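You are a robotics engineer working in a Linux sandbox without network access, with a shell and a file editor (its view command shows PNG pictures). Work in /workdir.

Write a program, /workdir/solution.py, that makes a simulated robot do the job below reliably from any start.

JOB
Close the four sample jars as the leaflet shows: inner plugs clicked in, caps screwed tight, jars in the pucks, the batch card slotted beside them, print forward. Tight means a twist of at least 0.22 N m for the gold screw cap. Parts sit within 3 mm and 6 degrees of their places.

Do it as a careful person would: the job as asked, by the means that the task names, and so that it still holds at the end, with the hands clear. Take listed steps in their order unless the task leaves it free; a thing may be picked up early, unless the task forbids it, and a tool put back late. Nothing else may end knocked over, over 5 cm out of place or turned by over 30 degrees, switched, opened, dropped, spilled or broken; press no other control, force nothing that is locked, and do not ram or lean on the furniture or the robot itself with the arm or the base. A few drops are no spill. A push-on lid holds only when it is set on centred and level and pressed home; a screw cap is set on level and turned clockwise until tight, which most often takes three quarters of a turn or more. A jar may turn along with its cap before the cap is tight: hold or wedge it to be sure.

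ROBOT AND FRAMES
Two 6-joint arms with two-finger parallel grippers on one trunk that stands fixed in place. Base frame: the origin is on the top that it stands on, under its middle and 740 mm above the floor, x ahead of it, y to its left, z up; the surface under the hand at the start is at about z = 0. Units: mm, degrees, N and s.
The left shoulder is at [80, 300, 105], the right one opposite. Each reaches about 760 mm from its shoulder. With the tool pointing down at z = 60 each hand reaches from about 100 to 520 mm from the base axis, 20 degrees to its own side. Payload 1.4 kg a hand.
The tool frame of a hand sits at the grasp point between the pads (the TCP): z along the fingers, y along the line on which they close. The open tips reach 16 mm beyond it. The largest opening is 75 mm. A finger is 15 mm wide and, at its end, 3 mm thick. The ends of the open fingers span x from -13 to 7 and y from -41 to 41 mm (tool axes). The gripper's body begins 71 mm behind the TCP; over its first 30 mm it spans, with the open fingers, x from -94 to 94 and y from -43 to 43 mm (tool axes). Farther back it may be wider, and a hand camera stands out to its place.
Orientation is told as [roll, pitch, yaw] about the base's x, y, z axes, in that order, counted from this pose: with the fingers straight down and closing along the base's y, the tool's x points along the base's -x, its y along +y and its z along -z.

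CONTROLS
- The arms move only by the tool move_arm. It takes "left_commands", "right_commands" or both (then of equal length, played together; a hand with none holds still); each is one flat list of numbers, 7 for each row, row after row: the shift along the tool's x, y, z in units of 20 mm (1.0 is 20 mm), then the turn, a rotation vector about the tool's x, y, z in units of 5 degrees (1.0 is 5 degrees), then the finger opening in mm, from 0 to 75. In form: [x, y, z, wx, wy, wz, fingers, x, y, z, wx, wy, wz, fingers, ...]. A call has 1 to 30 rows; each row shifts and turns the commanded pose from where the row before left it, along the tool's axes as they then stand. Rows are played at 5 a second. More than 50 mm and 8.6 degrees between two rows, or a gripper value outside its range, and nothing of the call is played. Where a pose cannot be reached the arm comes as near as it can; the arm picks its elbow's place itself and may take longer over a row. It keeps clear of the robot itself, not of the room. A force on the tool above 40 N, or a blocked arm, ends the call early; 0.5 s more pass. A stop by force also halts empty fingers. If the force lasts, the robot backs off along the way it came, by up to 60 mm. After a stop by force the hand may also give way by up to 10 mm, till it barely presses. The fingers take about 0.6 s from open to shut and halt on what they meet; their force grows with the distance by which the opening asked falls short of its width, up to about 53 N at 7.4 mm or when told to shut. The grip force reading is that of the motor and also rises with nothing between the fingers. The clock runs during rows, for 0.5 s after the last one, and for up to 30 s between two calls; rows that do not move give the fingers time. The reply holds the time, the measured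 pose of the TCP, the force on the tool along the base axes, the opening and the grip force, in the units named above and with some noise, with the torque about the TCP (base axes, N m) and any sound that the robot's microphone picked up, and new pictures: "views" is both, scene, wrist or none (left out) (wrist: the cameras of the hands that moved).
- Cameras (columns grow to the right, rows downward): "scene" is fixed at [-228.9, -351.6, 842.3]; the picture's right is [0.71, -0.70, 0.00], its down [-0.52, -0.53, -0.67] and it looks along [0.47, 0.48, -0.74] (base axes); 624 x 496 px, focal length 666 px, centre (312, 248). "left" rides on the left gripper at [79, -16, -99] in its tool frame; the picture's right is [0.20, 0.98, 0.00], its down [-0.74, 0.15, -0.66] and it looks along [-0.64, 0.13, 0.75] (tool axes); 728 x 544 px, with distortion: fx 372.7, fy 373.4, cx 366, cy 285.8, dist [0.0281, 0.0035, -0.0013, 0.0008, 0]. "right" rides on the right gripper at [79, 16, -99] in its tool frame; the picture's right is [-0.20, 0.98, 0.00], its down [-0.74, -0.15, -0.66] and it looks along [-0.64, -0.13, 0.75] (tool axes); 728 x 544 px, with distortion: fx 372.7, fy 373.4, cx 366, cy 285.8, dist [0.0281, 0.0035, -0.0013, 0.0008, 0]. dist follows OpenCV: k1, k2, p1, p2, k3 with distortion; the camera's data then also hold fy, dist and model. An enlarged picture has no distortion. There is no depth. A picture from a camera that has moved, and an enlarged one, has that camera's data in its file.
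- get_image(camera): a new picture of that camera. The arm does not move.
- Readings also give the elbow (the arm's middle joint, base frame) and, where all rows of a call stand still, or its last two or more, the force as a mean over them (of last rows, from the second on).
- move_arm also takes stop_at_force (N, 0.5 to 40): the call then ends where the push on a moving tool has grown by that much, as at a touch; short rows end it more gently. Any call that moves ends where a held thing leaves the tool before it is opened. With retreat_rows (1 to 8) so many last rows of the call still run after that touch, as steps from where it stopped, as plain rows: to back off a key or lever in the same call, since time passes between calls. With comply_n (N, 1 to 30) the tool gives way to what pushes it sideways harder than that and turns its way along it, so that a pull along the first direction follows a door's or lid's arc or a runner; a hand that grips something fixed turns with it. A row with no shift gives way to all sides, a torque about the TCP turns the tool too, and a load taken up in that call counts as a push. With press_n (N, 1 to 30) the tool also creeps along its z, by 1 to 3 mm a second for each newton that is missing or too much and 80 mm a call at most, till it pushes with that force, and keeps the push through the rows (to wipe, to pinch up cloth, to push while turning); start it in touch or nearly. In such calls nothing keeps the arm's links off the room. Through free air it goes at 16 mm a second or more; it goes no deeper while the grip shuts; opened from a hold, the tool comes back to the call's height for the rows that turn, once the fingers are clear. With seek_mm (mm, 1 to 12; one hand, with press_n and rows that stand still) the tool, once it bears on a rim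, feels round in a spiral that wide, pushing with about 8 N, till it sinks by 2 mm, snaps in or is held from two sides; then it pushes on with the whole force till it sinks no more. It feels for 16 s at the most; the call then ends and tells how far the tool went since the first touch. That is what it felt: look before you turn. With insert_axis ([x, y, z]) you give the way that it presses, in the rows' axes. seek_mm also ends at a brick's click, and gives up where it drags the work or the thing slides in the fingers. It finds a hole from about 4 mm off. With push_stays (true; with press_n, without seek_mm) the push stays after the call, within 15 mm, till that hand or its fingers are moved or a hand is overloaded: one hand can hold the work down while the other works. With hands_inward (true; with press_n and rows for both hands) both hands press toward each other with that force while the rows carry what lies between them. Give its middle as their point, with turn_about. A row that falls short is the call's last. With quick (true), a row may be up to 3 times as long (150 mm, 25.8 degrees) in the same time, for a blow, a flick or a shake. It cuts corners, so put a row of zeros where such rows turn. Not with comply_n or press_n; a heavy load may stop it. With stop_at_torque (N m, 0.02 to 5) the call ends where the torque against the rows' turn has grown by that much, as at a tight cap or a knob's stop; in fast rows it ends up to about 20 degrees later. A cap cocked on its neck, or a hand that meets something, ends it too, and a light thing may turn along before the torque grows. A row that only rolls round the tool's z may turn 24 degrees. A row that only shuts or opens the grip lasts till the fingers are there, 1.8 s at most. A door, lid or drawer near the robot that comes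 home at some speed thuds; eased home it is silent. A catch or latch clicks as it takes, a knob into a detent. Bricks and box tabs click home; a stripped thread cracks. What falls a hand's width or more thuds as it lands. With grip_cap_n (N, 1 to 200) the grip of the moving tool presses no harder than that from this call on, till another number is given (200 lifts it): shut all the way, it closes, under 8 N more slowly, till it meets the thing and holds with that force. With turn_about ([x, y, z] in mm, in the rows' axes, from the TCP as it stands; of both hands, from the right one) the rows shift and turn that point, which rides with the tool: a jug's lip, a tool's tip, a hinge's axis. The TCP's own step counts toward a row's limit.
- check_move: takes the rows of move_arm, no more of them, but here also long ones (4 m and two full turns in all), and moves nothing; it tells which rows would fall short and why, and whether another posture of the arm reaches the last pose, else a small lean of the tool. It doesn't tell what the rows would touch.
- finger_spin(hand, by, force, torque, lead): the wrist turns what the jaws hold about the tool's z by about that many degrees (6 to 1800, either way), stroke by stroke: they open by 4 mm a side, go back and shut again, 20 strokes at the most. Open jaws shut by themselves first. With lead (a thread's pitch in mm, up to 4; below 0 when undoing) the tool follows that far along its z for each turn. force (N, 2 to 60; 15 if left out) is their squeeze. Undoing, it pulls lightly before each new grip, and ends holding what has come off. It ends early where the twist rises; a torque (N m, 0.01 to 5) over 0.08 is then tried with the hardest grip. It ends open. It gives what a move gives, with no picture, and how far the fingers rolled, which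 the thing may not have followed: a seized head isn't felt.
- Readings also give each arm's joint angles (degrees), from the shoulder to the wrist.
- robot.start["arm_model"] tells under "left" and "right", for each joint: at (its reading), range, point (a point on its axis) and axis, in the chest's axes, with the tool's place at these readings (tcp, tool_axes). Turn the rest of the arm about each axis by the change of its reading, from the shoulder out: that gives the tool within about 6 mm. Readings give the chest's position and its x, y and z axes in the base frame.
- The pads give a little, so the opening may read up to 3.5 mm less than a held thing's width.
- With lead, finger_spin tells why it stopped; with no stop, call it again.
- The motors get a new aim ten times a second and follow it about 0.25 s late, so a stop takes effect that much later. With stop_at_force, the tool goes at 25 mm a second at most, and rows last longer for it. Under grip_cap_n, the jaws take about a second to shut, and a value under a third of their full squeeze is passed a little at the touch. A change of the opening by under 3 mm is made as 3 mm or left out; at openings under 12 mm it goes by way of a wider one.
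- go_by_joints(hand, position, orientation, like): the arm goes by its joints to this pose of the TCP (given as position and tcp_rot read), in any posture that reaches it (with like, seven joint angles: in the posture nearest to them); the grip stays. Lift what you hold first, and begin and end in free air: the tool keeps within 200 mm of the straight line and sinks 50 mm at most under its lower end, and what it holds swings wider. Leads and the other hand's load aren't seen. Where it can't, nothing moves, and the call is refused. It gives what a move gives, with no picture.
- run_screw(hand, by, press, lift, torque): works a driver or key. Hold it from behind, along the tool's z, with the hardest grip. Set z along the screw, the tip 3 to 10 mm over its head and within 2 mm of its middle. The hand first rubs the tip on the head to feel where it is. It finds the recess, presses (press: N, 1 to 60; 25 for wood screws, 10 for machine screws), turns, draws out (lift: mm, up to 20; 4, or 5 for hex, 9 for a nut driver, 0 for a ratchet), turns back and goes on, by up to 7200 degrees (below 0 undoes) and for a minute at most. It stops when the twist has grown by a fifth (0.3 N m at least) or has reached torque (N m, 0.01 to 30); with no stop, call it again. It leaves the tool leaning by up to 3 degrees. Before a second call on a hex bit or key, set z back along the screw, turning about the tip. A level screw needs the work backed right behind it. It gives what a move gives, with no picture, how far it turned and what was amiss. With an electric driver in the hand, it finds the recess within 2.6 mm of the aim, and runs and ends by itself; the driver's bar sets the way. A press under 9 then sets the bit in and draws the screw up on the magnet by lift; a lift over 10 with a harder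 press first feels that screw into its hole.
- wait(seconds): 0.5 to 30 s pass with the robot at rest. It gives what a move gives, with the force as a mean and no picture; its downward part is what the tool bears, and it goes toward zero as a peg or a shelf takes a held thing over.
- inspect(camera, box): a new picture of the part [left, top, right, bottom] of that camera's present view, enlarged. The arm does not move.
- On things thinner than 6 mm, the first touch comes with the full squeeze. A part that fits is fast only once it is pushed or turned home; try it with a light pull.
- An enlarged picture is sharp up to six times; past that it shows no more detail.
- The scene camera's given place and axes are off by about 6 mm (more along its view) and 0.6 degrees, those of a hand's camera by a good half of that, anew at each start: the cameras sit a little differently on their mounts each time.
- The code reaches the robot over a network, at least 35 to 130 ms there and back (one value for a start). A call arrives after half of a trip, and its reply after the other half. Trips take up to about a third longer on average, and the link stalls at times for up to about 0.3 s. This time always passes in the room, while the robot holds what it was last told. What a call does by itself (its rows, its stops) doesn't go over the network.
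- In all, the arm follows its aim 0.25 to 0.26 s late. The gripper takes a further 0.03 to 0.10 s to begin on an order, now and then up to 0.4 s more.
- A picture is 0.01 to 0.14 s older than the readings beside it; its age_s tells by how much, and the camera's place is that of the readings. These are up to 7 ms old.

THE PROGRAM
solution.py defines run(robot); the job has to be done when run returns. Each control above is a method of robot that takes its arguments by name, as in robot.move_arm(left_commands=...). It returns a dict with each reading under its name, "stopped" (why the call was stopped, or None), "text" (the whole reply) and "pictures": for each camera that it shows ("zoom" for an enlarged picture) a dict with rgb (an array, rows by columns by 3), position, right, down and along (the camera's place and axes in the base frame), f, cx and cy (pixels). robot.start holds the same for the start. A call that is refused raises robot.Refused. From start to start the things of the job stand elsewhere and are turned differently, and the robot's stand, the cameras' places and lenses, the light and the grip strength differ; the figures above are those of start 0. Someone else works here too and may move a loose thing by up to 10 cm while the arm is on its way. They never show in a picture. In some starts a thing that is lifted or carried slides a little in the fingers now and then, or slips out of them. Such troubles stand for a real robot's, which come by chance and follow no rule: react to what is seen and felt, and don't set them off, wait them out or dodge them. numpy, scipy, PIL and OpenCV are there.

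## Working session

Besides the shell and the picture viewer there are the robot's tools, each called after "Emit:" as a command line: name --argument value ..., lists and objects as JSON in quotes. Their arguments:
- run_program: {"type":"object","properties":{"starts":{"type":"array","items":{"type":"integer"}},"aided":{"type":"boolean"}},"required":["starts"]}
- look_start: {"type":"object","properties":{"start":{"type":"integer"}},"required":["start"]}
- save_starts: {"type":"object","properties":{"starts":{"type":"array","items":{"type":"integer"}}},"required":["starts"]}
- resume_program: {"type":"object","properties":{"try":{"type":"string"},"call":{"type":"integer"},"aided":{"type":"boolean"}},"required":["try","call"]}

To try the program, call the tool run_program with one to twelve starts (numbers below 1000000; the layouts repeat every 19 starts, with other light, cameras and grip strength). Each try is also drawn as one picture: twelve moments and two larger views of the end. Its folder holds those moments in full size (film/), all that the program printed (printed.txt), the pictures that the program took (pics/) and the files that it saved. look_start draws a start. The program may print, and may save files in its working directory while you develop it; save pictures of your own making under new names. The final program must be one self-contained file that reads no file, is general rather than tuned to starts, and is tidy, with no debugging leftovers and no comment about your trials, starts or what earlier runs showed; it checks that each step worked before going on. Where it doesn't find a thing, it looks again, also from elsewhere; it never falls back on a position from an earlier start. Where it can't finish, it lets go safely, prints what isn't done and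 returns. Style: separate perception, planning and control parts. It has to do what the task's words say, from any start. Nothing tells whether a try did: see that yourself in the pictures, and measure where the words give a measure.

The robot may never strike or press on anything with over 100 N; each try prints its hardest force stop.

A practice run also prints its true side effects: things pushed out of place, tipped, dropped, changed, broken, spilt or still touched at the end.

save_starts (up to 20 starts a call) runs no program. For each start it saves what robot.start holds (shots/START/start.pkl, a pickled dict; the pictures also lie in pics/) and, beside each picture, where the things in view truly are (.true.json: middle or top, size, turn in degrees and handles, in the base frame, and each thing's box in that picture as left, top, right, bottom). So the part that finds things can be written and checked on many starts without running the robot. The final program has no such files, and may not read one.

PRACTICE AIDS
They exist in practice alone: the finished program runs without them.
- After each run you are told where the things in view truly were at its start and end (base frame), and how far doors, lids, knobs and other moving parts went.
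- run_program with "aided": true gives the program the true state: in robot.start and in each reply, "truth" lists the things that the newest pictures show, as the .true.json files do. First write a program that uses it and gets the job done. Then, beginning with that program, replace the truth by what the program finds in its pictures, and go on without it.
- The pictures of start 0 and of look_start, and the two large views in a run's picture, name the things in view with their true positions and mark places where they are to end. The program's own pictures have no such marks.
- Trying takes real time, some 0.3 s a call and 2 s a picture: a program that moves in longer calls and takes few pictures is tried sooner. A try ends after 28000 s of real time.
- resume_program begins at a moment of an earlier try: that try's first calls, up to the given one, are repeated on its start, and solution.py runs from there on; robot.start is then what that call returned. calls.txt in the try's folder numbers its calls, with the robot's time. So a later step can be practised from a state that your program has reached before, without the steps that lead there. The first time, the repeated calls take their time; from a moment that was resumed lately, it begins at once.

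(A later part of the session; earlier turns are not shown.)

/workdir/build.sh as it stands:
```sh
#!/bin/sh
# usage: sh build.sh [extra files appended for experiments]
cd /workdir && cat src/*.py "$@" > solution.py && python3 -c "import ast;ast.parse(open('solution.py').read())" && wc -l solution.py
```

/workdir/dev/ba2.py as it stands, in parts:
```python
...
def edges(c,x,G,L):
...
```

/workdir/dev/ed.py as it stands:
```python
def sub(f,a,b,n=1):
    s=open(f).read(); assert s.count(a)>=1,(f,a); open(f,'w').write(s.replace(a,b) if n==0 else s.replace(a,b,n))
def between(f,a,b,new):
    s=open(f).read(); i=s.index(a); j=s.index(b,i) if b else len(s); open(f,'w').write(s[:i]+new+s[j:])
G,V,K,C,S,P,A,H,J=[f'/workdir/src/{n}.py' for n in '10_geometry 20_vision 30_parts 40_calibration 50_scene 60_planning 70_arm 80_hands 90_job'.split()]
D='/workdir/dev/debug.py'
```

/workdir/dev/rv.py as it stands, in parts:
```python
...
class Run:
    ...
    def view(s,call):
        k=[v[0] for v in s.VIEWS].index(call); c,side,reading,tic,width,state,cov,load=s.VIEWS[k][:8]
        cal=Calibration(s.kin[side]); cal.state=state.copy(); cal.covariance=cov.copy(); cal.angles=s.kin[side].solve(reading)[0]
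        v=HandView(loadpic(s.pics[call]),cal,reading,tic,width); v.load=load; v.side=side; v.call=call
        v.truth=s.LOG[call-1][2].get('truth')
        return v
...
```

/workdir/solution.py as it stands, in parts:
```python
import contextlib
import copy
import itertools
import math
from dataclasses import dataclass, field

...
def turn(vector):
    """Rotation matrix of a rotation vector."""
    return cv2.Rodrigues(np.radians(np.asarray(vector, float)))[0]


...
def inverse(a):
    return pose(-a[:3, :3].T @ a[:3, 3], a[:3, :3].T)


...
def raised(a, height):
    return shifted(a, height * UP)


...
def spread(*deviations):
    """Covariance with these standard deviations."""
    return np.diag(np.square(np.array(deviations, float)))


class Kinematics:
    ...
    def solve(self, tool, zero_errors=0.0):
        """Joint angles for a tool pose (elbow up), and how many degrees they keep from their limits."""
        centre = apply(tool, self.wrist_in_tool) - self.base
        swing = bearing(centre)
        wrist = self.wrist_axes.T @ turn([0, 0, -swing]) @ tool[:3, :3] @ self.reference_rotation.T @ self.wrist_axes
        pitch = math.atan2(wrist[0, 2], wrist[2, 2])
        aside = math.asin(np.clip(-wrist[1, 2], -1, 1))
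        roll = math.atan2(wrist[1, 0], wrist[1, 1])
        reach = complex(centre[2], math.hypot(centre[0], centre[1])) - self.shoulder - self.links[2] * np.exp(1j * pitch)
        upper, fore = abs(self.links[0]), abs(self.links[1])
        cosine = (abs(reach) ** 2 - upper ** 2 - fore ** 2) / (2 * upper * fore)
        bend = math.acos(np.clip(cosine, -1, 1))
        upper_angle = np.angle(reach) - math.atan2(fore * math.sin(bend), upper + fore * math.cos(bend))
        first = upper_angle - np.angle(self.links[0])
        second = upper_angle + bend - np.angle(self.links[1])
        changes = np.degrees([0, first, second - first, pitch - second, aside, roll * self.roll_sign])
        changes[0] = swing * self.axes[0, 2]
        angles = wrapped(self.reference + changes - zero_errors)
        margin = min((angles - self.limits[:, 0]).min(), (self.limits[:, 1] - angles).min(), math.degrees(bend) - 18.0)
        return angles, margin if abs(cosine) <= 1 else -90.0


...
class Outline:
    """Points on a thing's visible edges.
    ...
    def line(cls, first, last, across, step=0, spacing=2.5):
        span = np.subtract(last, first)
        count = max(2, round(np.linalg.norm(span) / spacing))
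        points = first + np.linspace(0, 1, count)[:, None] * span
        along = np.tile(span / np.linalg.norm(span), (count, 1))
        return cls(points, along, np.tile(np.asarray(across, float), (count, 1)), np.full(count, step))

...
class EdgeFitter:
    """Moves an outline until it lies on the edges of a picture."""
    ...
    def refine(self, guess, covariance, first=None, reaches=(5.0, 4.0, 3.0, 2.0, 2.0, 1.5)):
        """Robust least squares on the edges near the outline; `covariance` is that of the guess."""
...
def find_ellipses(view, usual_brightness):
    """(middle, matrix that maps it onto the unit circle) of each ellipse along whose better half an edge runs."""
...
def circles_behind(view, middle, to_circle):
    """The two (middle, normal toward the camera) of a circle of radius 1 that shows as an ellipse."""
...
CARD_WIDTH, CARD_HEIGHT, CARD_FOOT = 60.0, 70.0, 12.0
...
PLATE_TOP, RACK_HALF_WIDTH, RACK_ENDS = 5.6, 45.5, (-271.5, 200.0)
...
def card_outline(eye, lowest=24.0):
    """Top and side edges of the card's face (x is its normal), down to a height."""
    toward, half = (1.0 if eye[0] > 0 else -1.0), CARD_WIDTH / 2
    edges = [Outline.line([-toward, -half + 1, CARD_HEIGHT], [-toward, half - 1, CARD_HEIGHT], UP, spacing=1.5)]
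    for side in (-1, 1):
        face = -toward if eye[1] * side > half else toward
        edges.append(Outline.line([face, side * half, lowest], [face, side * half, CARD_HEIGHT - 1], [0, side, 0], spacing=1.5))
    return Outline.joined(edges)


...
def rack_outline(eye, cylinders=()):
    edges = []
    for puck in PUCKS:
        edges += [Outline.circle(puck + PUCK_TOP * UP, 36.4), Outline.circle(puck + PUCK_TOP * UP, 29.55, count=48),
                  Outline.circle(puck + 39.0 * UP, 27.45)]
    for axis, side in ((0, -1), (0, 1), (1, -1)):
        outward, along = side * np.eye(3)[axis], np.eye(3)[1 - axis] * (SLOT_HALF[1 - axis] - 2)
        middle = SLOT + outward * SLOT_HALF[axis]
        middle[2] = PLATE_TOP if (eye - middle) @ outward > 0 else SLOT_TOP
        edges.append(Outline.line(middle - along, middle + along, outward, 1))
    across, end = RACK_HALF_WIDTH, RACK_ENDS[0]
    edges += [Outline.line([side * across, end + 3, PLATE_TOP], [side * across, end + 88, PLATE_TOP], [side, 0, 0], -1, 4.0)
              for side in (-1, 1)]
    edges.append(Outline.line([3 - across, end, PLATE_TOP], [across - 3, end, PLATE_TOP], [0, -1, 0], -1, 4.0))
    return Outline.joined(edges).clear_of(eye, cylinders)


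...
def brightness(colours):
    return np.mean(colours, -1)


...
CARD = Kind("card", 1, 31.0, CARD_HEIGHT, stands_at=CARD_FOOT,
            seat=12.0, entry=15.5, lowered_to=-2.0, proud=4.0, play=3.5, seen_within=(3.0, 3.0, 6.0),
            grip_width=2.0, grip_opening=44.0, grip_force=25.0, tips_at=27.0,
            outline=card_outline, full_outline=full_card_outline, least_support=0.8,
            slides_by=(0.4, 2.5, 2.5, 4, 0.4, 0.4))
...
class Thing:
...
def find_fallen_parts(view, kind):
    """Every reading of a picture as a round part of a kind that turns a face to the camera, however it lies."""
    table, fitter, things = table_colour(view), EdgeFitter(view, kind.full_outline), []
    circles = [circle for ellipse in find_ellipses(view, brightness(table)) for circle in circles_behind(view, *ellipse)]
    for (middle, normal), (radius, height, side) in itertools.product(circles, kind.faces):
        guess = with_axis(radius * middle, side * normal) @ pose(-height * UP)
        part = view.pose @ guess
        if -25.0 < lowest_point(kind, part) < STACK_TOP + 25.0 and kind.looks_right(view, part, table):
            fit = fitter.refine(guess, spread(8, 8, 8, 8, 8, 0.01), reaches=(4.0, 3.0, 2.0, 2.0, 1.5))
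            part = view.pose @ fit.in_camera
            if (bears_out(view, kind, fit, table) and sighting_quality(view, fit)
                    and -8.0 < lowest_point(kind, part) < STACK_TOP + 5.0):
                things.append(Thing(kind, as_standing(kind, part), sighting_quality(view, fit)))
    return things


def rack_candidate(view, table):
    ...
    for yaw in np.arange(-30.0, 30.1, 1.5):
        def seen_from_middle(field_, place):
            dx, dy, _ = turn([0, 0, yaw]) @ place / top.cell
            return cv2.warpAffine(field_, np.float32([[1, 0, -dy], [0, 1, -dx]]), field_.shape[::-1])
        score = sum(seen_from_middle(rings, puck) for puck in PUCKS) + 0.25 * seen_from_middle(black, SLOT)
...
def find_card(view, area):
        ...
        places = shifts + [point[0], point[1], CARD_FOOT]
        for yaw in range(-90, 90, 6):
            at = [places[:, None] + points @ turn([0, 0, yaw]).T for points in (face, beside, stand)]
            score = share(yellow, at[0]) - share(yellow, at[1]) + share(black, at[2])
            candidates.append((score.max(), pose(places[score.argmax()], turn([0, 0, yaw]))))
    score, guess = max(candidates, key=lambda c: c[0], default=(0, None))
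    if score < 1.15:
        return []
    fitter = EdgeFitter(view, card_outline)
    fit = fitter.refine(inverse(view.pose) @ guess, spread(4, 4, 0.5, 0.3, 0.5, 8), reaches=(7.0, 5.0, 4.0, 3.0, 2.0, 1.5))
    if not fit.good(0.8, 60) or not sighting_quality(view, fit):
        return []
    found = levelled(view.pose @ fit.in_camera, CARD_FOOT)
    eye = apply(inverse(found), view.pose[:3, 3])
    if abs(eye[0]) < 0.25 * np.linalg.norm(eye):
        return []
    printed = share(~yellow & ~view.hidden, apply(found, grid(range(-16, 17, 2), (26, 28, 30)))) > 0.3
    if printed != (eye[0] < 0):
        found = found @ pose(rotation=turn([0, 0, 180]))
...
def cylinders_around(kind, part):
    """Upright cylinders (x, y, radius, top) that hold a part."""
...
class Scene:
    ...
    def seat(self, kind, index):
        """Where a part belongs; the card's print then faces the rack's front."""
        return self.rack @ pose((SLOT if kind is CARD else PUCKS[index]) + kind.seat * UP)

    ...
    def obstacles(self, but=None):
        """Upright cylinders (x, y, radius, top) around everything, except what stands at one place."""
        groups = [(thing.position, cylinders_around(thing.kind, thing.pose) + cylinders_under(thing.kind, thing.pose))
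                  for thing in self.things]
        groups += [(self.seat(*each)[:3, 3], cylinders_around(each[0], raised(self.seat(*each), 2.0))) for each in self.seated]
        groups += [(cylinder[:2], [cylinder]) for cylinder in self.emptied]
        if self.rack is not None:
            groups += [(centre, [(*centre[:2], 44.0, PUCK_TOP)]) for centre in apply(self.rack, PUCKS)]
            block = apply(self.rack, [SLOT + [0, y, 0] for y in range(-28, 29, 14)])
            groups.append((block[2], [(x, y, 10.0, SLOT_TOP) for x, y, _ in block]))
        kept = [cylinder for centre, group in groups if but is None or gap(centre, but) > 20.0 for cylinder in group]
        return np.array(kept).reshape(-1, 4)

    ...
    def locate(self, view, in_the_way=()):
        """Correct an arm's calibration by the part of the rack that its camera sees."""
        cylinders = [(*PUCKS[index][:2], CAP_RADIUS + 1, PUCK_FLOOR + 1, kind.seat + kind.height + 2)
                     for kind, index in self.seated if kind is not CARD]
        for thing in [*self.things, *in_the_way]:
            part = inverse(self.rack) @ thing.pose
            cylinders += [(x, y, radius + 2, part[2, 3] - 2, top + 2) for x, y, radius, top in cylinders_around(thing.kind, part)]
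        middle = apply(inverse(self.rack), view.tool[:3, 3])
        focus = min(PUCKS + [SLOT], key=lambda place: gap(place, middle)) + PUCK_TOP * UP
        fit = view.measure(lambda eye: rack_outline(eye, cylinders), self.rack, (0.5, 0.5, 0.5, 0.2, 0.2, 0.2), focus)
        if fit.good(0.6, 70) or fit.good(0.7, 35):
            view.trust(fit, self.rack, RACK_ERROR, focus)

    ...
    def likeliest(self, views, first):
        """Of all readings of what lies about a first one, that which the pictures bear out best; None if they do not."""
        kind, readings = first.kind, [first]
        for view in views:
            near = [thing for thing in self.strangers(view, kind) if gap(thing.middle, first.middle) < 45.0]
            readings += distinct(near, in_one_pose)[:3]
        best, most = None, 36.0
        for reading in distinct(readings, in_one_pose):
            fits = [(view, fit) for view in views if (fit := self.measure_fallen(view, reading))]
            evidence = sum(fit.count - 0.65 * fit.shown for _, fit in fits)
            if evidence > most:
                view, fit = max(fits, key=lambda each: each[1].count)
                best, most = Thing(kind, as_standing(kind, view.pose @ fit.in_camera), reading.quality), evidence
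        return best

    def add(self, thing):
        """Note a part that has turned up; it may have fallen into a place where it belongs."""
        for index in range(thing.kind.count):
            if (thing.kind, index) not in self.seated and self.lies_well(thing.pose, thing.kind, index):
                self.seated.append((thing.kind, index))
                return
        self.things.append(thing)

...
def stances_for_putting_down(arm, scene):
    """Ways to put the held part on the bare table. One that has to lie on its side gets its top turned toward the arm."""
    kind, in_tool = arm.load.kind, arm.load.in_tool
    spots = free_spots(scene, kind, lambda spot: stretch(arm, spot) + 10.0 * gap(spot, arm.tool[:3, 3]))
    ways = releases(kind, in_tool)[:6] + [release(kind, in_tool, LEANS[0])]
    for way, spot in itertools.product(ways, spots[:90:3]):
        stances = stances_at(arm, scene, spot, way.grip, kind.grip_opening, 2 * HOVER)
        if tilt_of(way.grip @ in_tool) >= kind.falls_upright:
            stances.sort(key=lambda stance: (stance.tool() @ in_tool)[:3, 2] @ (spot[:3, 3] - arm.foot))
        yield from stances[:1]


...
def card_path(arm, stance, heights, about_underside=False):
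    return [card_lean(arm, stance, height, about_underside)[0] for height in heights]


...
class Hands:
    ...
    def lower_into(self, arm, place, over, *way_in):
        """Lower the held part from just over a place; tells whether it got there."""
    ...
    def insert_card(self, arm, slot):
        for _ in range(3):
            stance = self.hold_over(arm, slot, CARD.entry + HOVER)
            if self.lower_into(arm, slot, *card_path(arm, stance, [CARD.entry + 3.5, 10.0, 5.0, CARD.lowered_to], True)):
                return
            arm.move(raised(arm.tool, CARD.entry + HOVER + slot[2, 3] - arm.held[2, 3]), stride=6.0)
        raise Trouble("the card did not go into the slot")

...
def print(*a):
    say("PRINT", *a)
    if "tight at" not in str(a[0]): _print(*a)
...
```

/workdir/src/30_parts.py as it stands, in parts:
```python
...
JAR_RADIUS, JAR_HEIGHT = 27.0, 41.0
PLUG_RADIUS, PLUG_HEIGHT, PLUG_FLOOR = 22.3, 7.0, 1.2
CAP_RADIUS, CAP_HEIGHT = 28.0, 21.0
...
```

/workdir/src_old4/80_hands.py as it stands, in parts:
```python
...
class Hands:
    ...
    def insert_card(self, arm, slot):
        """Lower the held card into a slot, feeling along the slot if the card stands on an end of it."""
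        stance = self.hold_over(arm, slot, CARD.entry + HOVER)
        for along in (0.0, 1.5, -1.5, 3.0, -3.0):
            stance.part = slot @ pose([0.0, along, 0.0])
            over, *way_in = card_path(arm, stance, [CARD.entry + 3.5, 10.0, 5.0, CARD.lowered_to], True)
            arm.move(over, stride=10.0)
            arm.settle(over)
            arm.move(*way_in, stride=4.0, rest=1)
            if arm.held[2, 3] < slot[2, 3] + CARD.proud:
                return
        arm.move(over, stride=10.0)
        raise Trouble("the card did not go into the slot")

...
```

```bash
cd /workdir; cat src/40_calibration.py; awk 'length>120{print FILENAME": "FNR": "length}' src/*.py; python3 -m pyflakes --version 2>&1 | head -1
```

```text
# ---------------------------------------------- where a hand and its camera truly are

class Calibration:
    """Kalman filter for the difference between an arm's readings and its true pose.

    The state holds the joints' zero errors, their sag under the arm's weight, their
    play, and small twists of the arm's base and of the hand on the wrist.
    """

    ZERO, SAG, PLAY, BASE, HAND = slice(0, 6), slice(6, 9), slice(9, 15), slice(15, 21), slice(21, 27)
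    PLAY_DEGREES = np.array([0.12, 0.08, 0.08, 0.15, 0.15, 0.15])

    def __init__(self, kinematics):
        self.kinematics = kinematics
        self.state = np.zeros(27)
        self.state[self.SAG] = 0.35, 0.35, 0.15
        self.covariance = spread(0.5, 0.5, 0.6, 3, 2, 2.5, 0.3, 0.3, 0.3, *self.PLAY_DEGREES,
                                 25, 25, 2.5, 0.3, 0.3, 2.5, 0.6, 0.6, 0.6, 0.4, 0.4, 0.4)
        self.angles = kinematics.zero.copy()

    def _joint_errors(self, angles, state):
        tool, points, axes = self.kinematics.chain(angles)
        masses = ((points[3], 1.0), ((points[5] + tool[:3, 3]) / 2, 1.0))
        errors = state[self.ZERO] + state[self.PLAY]
        for joint in (1, 2, 3):
            moment = sum(np.cross(at - points[joint], -mass * UP) @ axes[joint] for at, mass in masses)
            errors[joint] += state[self.SAG][joint - 1] * moment / (700.0, 500.0, 150.0)[joint - 1]
        return errors

    def _base(self, state):
        base = pose(self.kinematics.base)
        return base @ twist_pose(state[self.BASE]) @ inverse(base)

    def true_pose(self, reading, state=None):
        state = self.state if state is None else state
        angles = self.kinematics.solve(reading)[0]
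        tool = self.kinematics.chain(angles + self._joint_errors(angles, state))[0]
        return self._base(state) @ tool @ twist_pose(state[self.HAND])

    def reading_for(self, tool):
        """The pose that the arm has to read for the hand to be truly at `tool`."""
        reading = tool
        for _ in range(3):
            reading = reading @ inverse(self.true_pose(reading)) @ tool
        return reading

    def posture_for(self, tool):
        """Roughly the joint angles that put the hand truly at `tool`, and their margin."""
        unbent = inverse(self._base(self.state)) @ tool @ twist_pose(-self.state[self.HAND])
        return self.kinematics.solve(unbent, self.state[self.ZERO])

    def _sensitivity(self, reading):
        here = self.true_pose(reading)
        return np.array([twist_between(here, self.true_pose(reading, self.state + 0.01 * unit)) / 0.01
                         for unit in np.eye(len(self.state))]).T

    def uncertainty(self, reading, place):
        """Covariance of where the hand's camera will see a place, as a twist in that place's axes."""
        sensitivity = twist_transfer(inverse(place) @ self.true_pose(reading)) @ self._sensitivity(reading)
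        return sensitivity @ self.covariance @ sensitivity.T

    def moved_to(self, reading):
        """A joint that has turned may lie anywhere in its play again."""
        angles = self.kinematics.solve(reading)[0]
        kept = np.ones(len(self.state))
        kept[self.PLAY] = np.exp(-np.abs(angles - self.angles) / 12.0 - 0.02)
        self.angles = angles
        self.state *= kept
        self.covariance *= np.outer(kept, kept)
        self.covariance[self.PLAY, self.PLAY] += np.diag((1 - kept[self.PLAY] ** 2) * self.PLAY_DEGREES ** 2)

    def learn(self, reading, place, in_tool, information, least_error):
        """Take in that a known place was seen at a pose in the tool's frame.

        `information` is that of the fit and `least_error` the covariance of what a fit
        cannot tell, both in the place's axes.
        """
        information = information - information @ np.linalg.solve(information + np.linalg.inv(least_error), information)
        transfer = twist_transfer(inverse(in_tool))
        information = transfer.T @ information @ transfer
        prior, weight = self.state.copy(), np.linalg.inv(self.covariance)
        for _ in range(3):
            sensitivity = self._sensitivity(reading)
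            miss = twist_between(self.true_pose(reading), place @ inverse(in_tool))
            self.covariance = np.linalg.inv(weight + sensitivity.T @ information @ sensitivity)
            self.state = self.state + self.covariance @ (sensitivity.T @ information @ miss + weight @ (prior - self.state))


class HandView(View):
    """A picture of a hand's camera, placed in the world by that arm's calibration."""

    def __init__(self, picture, calibration, reading, tool_in_camera, width):
        super().__init__(picture)
        self.calibration, self.reading, self.tool_in_camera = calibration, reading, tool_in_camera
        self.hidden = hand_mask(self, tool_in_camera, width)
        self._place_camera()

    def _place_camera(self):
        self.tool = self.calibration.true_pose(self.reading)
        self.pose = self.tool @ inverse(self.tool_in_camera)

    def in_tool(self, fit):
        return inverse(self.tool_in_camera) @ fit.in_camera

    def measure(self, outline_for, place, slack, focus=(0, 0, 0)):
        """Fit a thing that stands about `slack` (deviations of a twist) from a place."""
        deviations = np.sqrt(np.diag(self.calibration.uncertainty(self.reading, place @ pose(focus))))
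        spans = np.clip(3 * np.hypot(deviations[:3], slack[:3]), 2.0, 24.0)
        covariance = 4 * self.calibration.uncertainty(self.reading, place) + spread(*slack)
        fitter, guess = EdgeFitter(self, outline_for), inverse(self.pose) @ place
        return fitter.refine(guess, covariance, fitter.search(guess, spans, spans.max() / 8))

    def measure_held(self, outline_for, in_tool, slack):
        """Fit a thing that the fingers hold: at a pose in the tool's frame, or slid by about `slack`."""
        fitter, guess, spans = EdgeFitter(self, outline_for), self.tool_in_camera @ in_tool, 2.5 * np.array(slack[:3])
        unmoved = fitter.refine(guess, spread(*slack) / 9.0, reaches=(3.0, 2.0, 2.0, 1.5))
        slid = fitter.refine(guess, spread(*slack), fitter.search(guess, spans, spans.max() / 8))
        return slid if slid.count > 1.08 * unmoved.count else unmoved

    def trust(self, fit, place, least_error, focus=(0, 0, 0)):
        """Correct the arm's calibration, given that the fitted thing truly stands at a place."""
        focus = pose(focus)
        transfer = twist_transfer(focus)
        self.calibration.learn(self.reading, place @ focus, self.in_tool(fit) @ focus,
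                               transfer.T @ fit.information @ transfer, spread(*least_error))
        self._place_camera()
src/10_geometry.py: 179: 121
src/30_parts.py: 64: 128
src/30_parts.py: 85: 124
src/30_parts.py: 368: 121
src/30_parts.py: 462: 123
src/40_calibration.py: 88: 124
src/50_scene.py: 56: 127
src/50_scene.py: 84: 130
src/50_scene.py: 107: 121
src/60_planning.py: 272: 122
src/80_hands.py: 278: 121
python3.13: No module named pyflakes
```

```bash
cd /workdir; cat > /tmp/e2.py <<'EOF'
import sys; sys.path.insert(0,'/workdir/dev')
from ed import *
sub(G, 'import contextlib\n', '''"""Close four sample jars as the leaflet shows: jars into the pucks, plugs, caps, and the batch card in its slot.

Perception fits the parts' outlines to the pictures of the hands' cameras, and keeps each arm calibrated against
the rack. Planning chooses the hand, the grip and the way. Control moves the soft arms and checks every step.
"""
import contextlib
''')
sub(G, 'from dataclasses import dataclass, field', 'from dataclasses import dataclass')
sub(G, '''        reach = complex(centre[2], math.hypot(centre[0], centre[1])) - self.shoulder - self.links[2] * np.exp(1j * pitch)
''', '''        reach = complex(centre[2], math.hypot(*centre[:2])) - self.shoulder - self.links[2] * np.exp(1j * pitch)
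''')
sub(K, '''        edges.append(Outline.line([face, side * half, lowest], [face, side * half, CARD_HEIGHT - 1], [0, side, 0], spacing=1.5))
''', '''        ends = [[face, side * half, z] for z in (lowest, CARD_HEIGHT - 1)]
        edges.append(Outline.line(*ends, [0, side, 0], spacing=1.5))
''')
sub(K, '''    edges += [Outline.line([side * across, end + 3, PLATE_TOP], [side * across, end + 88, PLATE_TOP], [side, 0, 0], -1, 4.0)
              for side in (-1, 1)]
''', '''    for side in (-1, 1):
        ends = [[side * across, end + along, PLATE_TOP] for along in (3, 88)]
        edges.append(Outline.line(*ends, [side, 0, 0], -1, 4.0))
''')
sub(K, '''    circles = [circle for ellipse in find_ellipses(view, brightness(table)) for circle in circles_behind(view, *ellipse)]
''', '''    ellipses = find_ellipses(view, brightness(table))
    circles = [circle for ellipse in ellipses for circle in circles_behind(view, *ellipse)]
''')
sub(K, '''    fitter = EdgeFitter(view, card_outline)
    fit = fitter.refine(inverse(view.pose) @ guess, spread(4, 4, 0.5, 0.3, 0.5, 8), reaches=(7.0, 5.0, 4.0, 3.0, 2.0, 1.5))
''', '''    fit = EdgeFitter(view, card_outline).refine(inverse(view.pose) @ guess, spread(4, 4, 0.5, 0.3, 0.5, 8),
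                                                reaches=(7.0, 5.0, 4.0, 3.0, 2.0, 1.5))
''')
sub(K, '''        def seen_from_middle(field_, place):
            dx, dy, _ = turn([0, 0, yaw]) @ place / top.cell
            return cv2.warpAffine(field_, np.float32([[1, 0, -dy], [0, 1, -dx]]), field_.shape[::-1])''','''        def seen_from_middle(response, place):
            dx, dy, _ = turn([0, 0, yaw]) @ place / top.cell
            return cv2.warpAffine(response, np.float32([[1, 0, -dy], [0, 1, -dx]]), response.shape[::-1])''')
sub(C, '''            self.state = self.state + self.covariance @ (sensitivity.T @ information @ miss + weight @ (prior - self.state))
''', '''            pull = sensitivity.T @ information @ miss + weight @ (prior - self.state)
            self.state = self.state + self.covariance @ pull
''')
sub(S, '''        groups += [(self.seat(*each)[:3, 3], cylinders_around(each[0], raised(self.seat(*each), 2.0))) for each in self.seated]
''', '''        groups += [(self.seat(kind, index)[:3, 3], cylinders_around(kind, raised(self.seat(kind, index), 2.0)))
                   for kind, index in self.seated]
''')
sub(S, '''            cylinders += [(x, y, radius + 2, part[2, 3] - 2, top + 2) for x, y, radius, top in cylinders_around(thing.kind, part)]
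''', '''            cylinders += [(x, y, radius + 2, part[2, 3] - 2, top + 2)
                          for x, y, radius, top in cylinders_around(thing.kind, part)]
''')
sub(S, '''"""Of all readings of what lies about a first one, that which the pictures bear out best; None if they do not."""''',
 '''"""Of all readings of what lies about a first one, that which the pictures bear out best, if any."""''')
sub(P, '''"""Ways to put the held part on the bare table. One that has to lie on its side gets its top turned toward the arm."""''',
 '''"""Ways to put the held part on the bare table; one that has to lie on its side gets its top toward the arm."""''')
sub(H, '''            if self.lower_into(arm, slot, *card_path(arm, stance, [CARD.entry + 3.5, 10.0, 5.0, CARD.lowered_to], True)):
''', '''            way_in = card_path(arm, stance, [CARD.entry + 3.5, 10.0, 5.0, CARD.lowered_to], True)
            if self.lower_into(arm, slot, *way_in):
''')
EOF
python3 /tmp/e2.py; awk 'length>120{print FILENAME": "FNR": "length}' src/*.py; sh build.sh
cat > dev/unused.py <<'EOF'
import ast,re,collections
s=open('/workdir/solution.py').read(); t=ast.parse(s)
defs=set()
for n in ast.walk(t):
    if isinstance(n,(ast.FunctionDef,ast.ClassDef)): defs.add(n.name)
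    if isinstance(n,ast.Name) and isinstance(n.ctx,ast.Store): defs.add(n.id)
    if isinstance(n,ast.Attribute) and isinstance(n.ctx,ast.Store): defs.add(n.attr)
    if isinstance(n,ast.alias): defs.add(n.asname or n.name)
used=set()
for n in ast.walk(t):
    if isinstance(n,ast.Name) and isinstance(n.ctx,ast.Load): used.add(n.id)
    if isinstance(n,ast.Attribute) and isinstance(n.ctx,ast.Load): used.add(n.attr)
print('never read:',sorted(defs-used))
import builtins
for f in ast.walk(t):
    if isinstance(f,ast.FunctionDef):
        loads={n.id for n in ast.walk(f) if isinstance(n,ast.Name) and isinstance(n.ctx,ast.Load)}
        st={n.id for n in ast.walk(f) if isinstance(n,ast.Name) and isinstance(n.ctx,ast.Store)}|{a.arg for a in f.args.args}
        u=st-loads-{'_','self'}
        if u: print(f.name,u)
args={a.arg for f in ast.walk(t) if isinstance(f,(ast.FunctionDef,ast.Lambda)) for a in f.args.args+([f.args.vararg] if f.args.vararg else [])+([f.args.kwarg] if f.args.kwarg else [])}
exc={h.name for h in ast.walk(t) if isinstance(h,ast.ExceptHandler)}
print('undefined:',{n.id for n in ast.walk(t) if isinstance(n,ast.Name) and isinstance(n.ctx,ast.Load)}-defs-args-exc-set(dir(builtins)))
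EOF
python3 dev/unused.py
```

```text
2339 solution.py
never read: ['PLUG_FLOOR', '_', 'run']
undefined: set()
```

```bash
cd /workdir; python3 - <<'EOF'
import sys; sys.path.insert(0,'/workdir/dev')
from ed import *
sub(K,'PLUG_RADIUS, PLUG_HEIGHT, PLUG_FLOOR = 22.3, 7.0, 1.2','PLUG_RADIUS, PLUG_HEIGHT = 22.3, 7.0')
EOF
grep -H "PRINT.*no longer" runs/03[89]*/dev.txt runs/04[0-9]*/dev.txt | cut -c1-150; ls runs | sed 's/_start.*//' | uniq -c | tail -20
```

```text
runs/038_start35/dev.txt:[132 #58] PRINT the jar of puck 1: a jar was no longer where it had been seen
runs/038_start36/dev.txt:[122 #53] PRINT the jar of puck 1: a jar was no longer where it had been seen
runs/038_start41/dev.txt:[166 #86] PRINT the jar of puck 2: a jar was no longer where it had been seen
runs/039_start43/dev.txt:[156 #103] PRINT the jar of puck 3: a jar was no longer where it had been seen
runs/039_start46/dev.txt:[139 #63] PRINT the jar of puck 1: a jar was no longer where it had been seen
runs/039_start51/dev.txt:[190 #122] PRINT the jar of puck 4: a jar was no longer where it had been seen
runs/039_start51/dev.txt:[197 #127] PRINT the jar of puck 4: a jar was no longer where it had been seen
runs/039_start51/dev.txt:[650 #453] PRINT the cap of puck 3: a cap was no longer where it had been seen
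runs/039_start56/dev.txt:[202 #129] PRINT the jar of puck 4: a jar was no longer where it had been seen
runs/039_start56/dev.txt:[208 #134] PRINT the jar of puck 4: a jar was no longer where it had been seen
runs/039_start59/dev.txt:[1001 #633] PRINT the batch card: a card was no longer where it had been seen
runs/043_start53/dev.txt:[136 #66] PRINT the jar of puck 1: a jar was no longer where it had been seen
runs/043_start55/dev.txt:[169 #101] PRINT the jar of puck 3: a jar was no longer where it had been seen
runs/043_start60/dev.txt:[173 #83] PRINT the jar of puck 2: a jar was no longer where it had been seen
runs/043_start62/dev.txt:[100 #58] PRINT the jar of puck 2: a jar was no longer where it had been seen
runs/049_start123/dev.txt:[876 #616] PRINT the batch card: a card was no longer where it had been seen
runs/049_start131/dev.txt:[122 #54] PRINT the jar of puck 1: a jar was no longer where it had been seen
runs/049_start141/dev.txt:[727 #467] PRINT the cap of puck 3: a cap was no longer where it had been seen
      1 029
      1 030
      1 031
      1 032
      1 033
      1 034
      1 035
      1 036
      1 037
     12 038
     12 039
      1 040
      1 041
      1 042
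     12 043
     12 049
      8 050
      4 051
      6 052
      6 053
```

```bash
cd /workdir; grep -B6 -A8 "no longer" runs/049_start123/dev.txt | cut -c1-200; echo; grep -B5 -A4 "no longer" runs/049_start141/dev.txt | cut -c1-200;  echo; grep -B5 -A4 "no longer" runs/039_start59/dev.txt | cut -c1-200; ls runs/049_start123 | head -20; cat runs/049_start123/printed.txt
```

```text
[858 #609] == the batch card real 953
[858 #610] PLAN left card [456.4 -53.6  12. ] -> [421.2  77.5  12. ] merit 10.8 lean 30 grip [-0.  -5.1 44.7] heading -7 
[863 #612]   confirm card False 0.53/47 r0.00/0 [456.4 -53.6  12. ] moved [0. 0. 0.] T[454, -53]z[12.0, 82.0]t0y-55
[863 #612]  take_in r0.00/0 [0, 0, 0, 1]
[876 #616]  take_in R0.89/172 [0, 0, 0, 0]
[876 #616] things card(457,-53,12)
[876 #616] PRINT the batch card: a card was no longer where it had been seen
[876 #616]   RECOVER
[885 #620] PLAN left card [456.8 -53.   12. ] -> [421.2  77.5  12. ] merit 10.7 lean 30 grip [-0.   6.9 59.7] heading -12 
[891 #622]   confirm card True 0.91/84 r0.00/0 [456.2 -53.2  12. ] moved [-0.5 -0.3  0. ] T[454, -53]z[12.0, 82.0]t0y-55
[893 #624]   confirm card True 0.95/94 r0.00/0 [456.  -52.8  12. ] moved [-0.2  0.4  0. ] T[454, -53]z[12.0, 82.0]t0y-55
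[900 #628]   grip w 1.3 26.6
[900 #628]   tips at 42.1
[905 #631]   held 0.99/92 [-0.3 -0.6 -0.6 -0.5  0.2 -0.3] R0.81/44 w 1.3 at [421.4  77.3  79.7] t0 T[420, 78]z[45.0, 116.0]t0y-91
[907 #633]   held 0.84/77 [-0.  -0.3  0.1  0.6  0.1 -0.1] R0.91/42 w 1.3 at [421.5  77.9  69.1] t1 T[420, 79]z[34.0, 105.0]t1y-90

[711 #462] == the cap of puck 3 real 745
[717 #464] PLAN right cap [  89.1 -149.1    0. ] -> [376.4  46.9  57.5] merit 11.3 lean 19 grip [-4.9  0.  23. ] heading -15 
[727 #467]   confirm cap False 0.43/58 R0.74/199 [  89.1 -149.1    0. ] moved [0. 0. 0.] T[75, -136]z[0.0, 21.0]t0y-92
[727 #467]  take_in R0.74/199 [0, 0, 0, 0]
[727 #467] things cap(172,-337,0) cap(89,-150,0) card(402,-274,12)
[727 #467] PRINT the cap of puck 3: a cap was no longer where it had been seen
[727 #467]   RECOVER
[730 #470] PLAN right cap [  89.4 -149.8    0. ] -> [376.4  46.9  57.5] merit 11.1 lean 12 grip [-3.5  0.  22.9] heading -15 
[733 #472]   confirm cap True 0.90/124 R0.77/147 [  89.7 -149.7    0. ] moved [0.3 0.1 0. ] T[75, -136]z[0.0, 21.0]t0y-92
[735 #474]   confirm cap True 0.87/118 R0.70/56 [  89.9 -149.8    0. ] moved [ 0.2 -0.1  0. ] T[75, -136]z[0.0, 21.0]t0y-92

[990 #628] PLAN right card [ 500.2 -290.5   12. ] -> [ 406.6 -184.7   12. ] merit 8.9 lean 20 grip [-0.  5. 45.] heading -75 
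[997 #630]   confirm card False 0.45/45 r0.00/0 [ 500.2 -290.5   12. ] moved [0. 0. 0.] T[516, -274]z[12.0, 82.0]t0y-67
[997 #630]  take_in r0.00/0 [0, 0, 0, 1]
[1001 #633]  take_in r0.00/0 [0, 0, 0, 0]
[1001 #633] things card(498,-293,12)
[1001 #633] PRINT the batch card: a card was no longer where it had been seen
[1001 #633]   RECOVER
[1004 #636] PLAN right card [ 498.3 -292.6   12. ] -> [ 406.6 -184.7   12. ] merit 9.6 lean 20 grip [-0.  5. 45.] heading -67 
[1008 #638]   confirm card True 1.00/99 r0.00/0 [ 498.8 -291.8   12. ] moved [0.5 0.8 0. ] T[516, -274]z[12.0, 82.0]t0y-67
[1010 #640]   confirm card True 1.00/99 r0.00/0 [ 498.2 -291.5   12. ] moved [-0.5  0.3  0. ] T[516, -274]z[12.0, 82.0]t0y-67
calls.txt
dev.txt
film
film.png
log.pkl
o0065_seated_jar.jpg
o0094_seated_jar.jpg
o0118_seated_jar.jpg
o0149_seated_jar.jpg
o0173_seated_plug.jpg
o0211_seated_plug.jpg
o0239_seated_plug.jpg
o0272_seated_plug.jpg
o0310_seated_cap.jpg
o0359_seated_cap.jpg
o0391_seated_cap.jpg
o0446_seated_cap.jpg
o0480_seated_cap.jpg
o0526_seated_cap.jpg
o0542_held.jpg
the batch card: a card was no longer where it had been seen
```

```bash
cd /workdir; sh build.sh dev/debug.py
```

```text
2441 solution.py
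```

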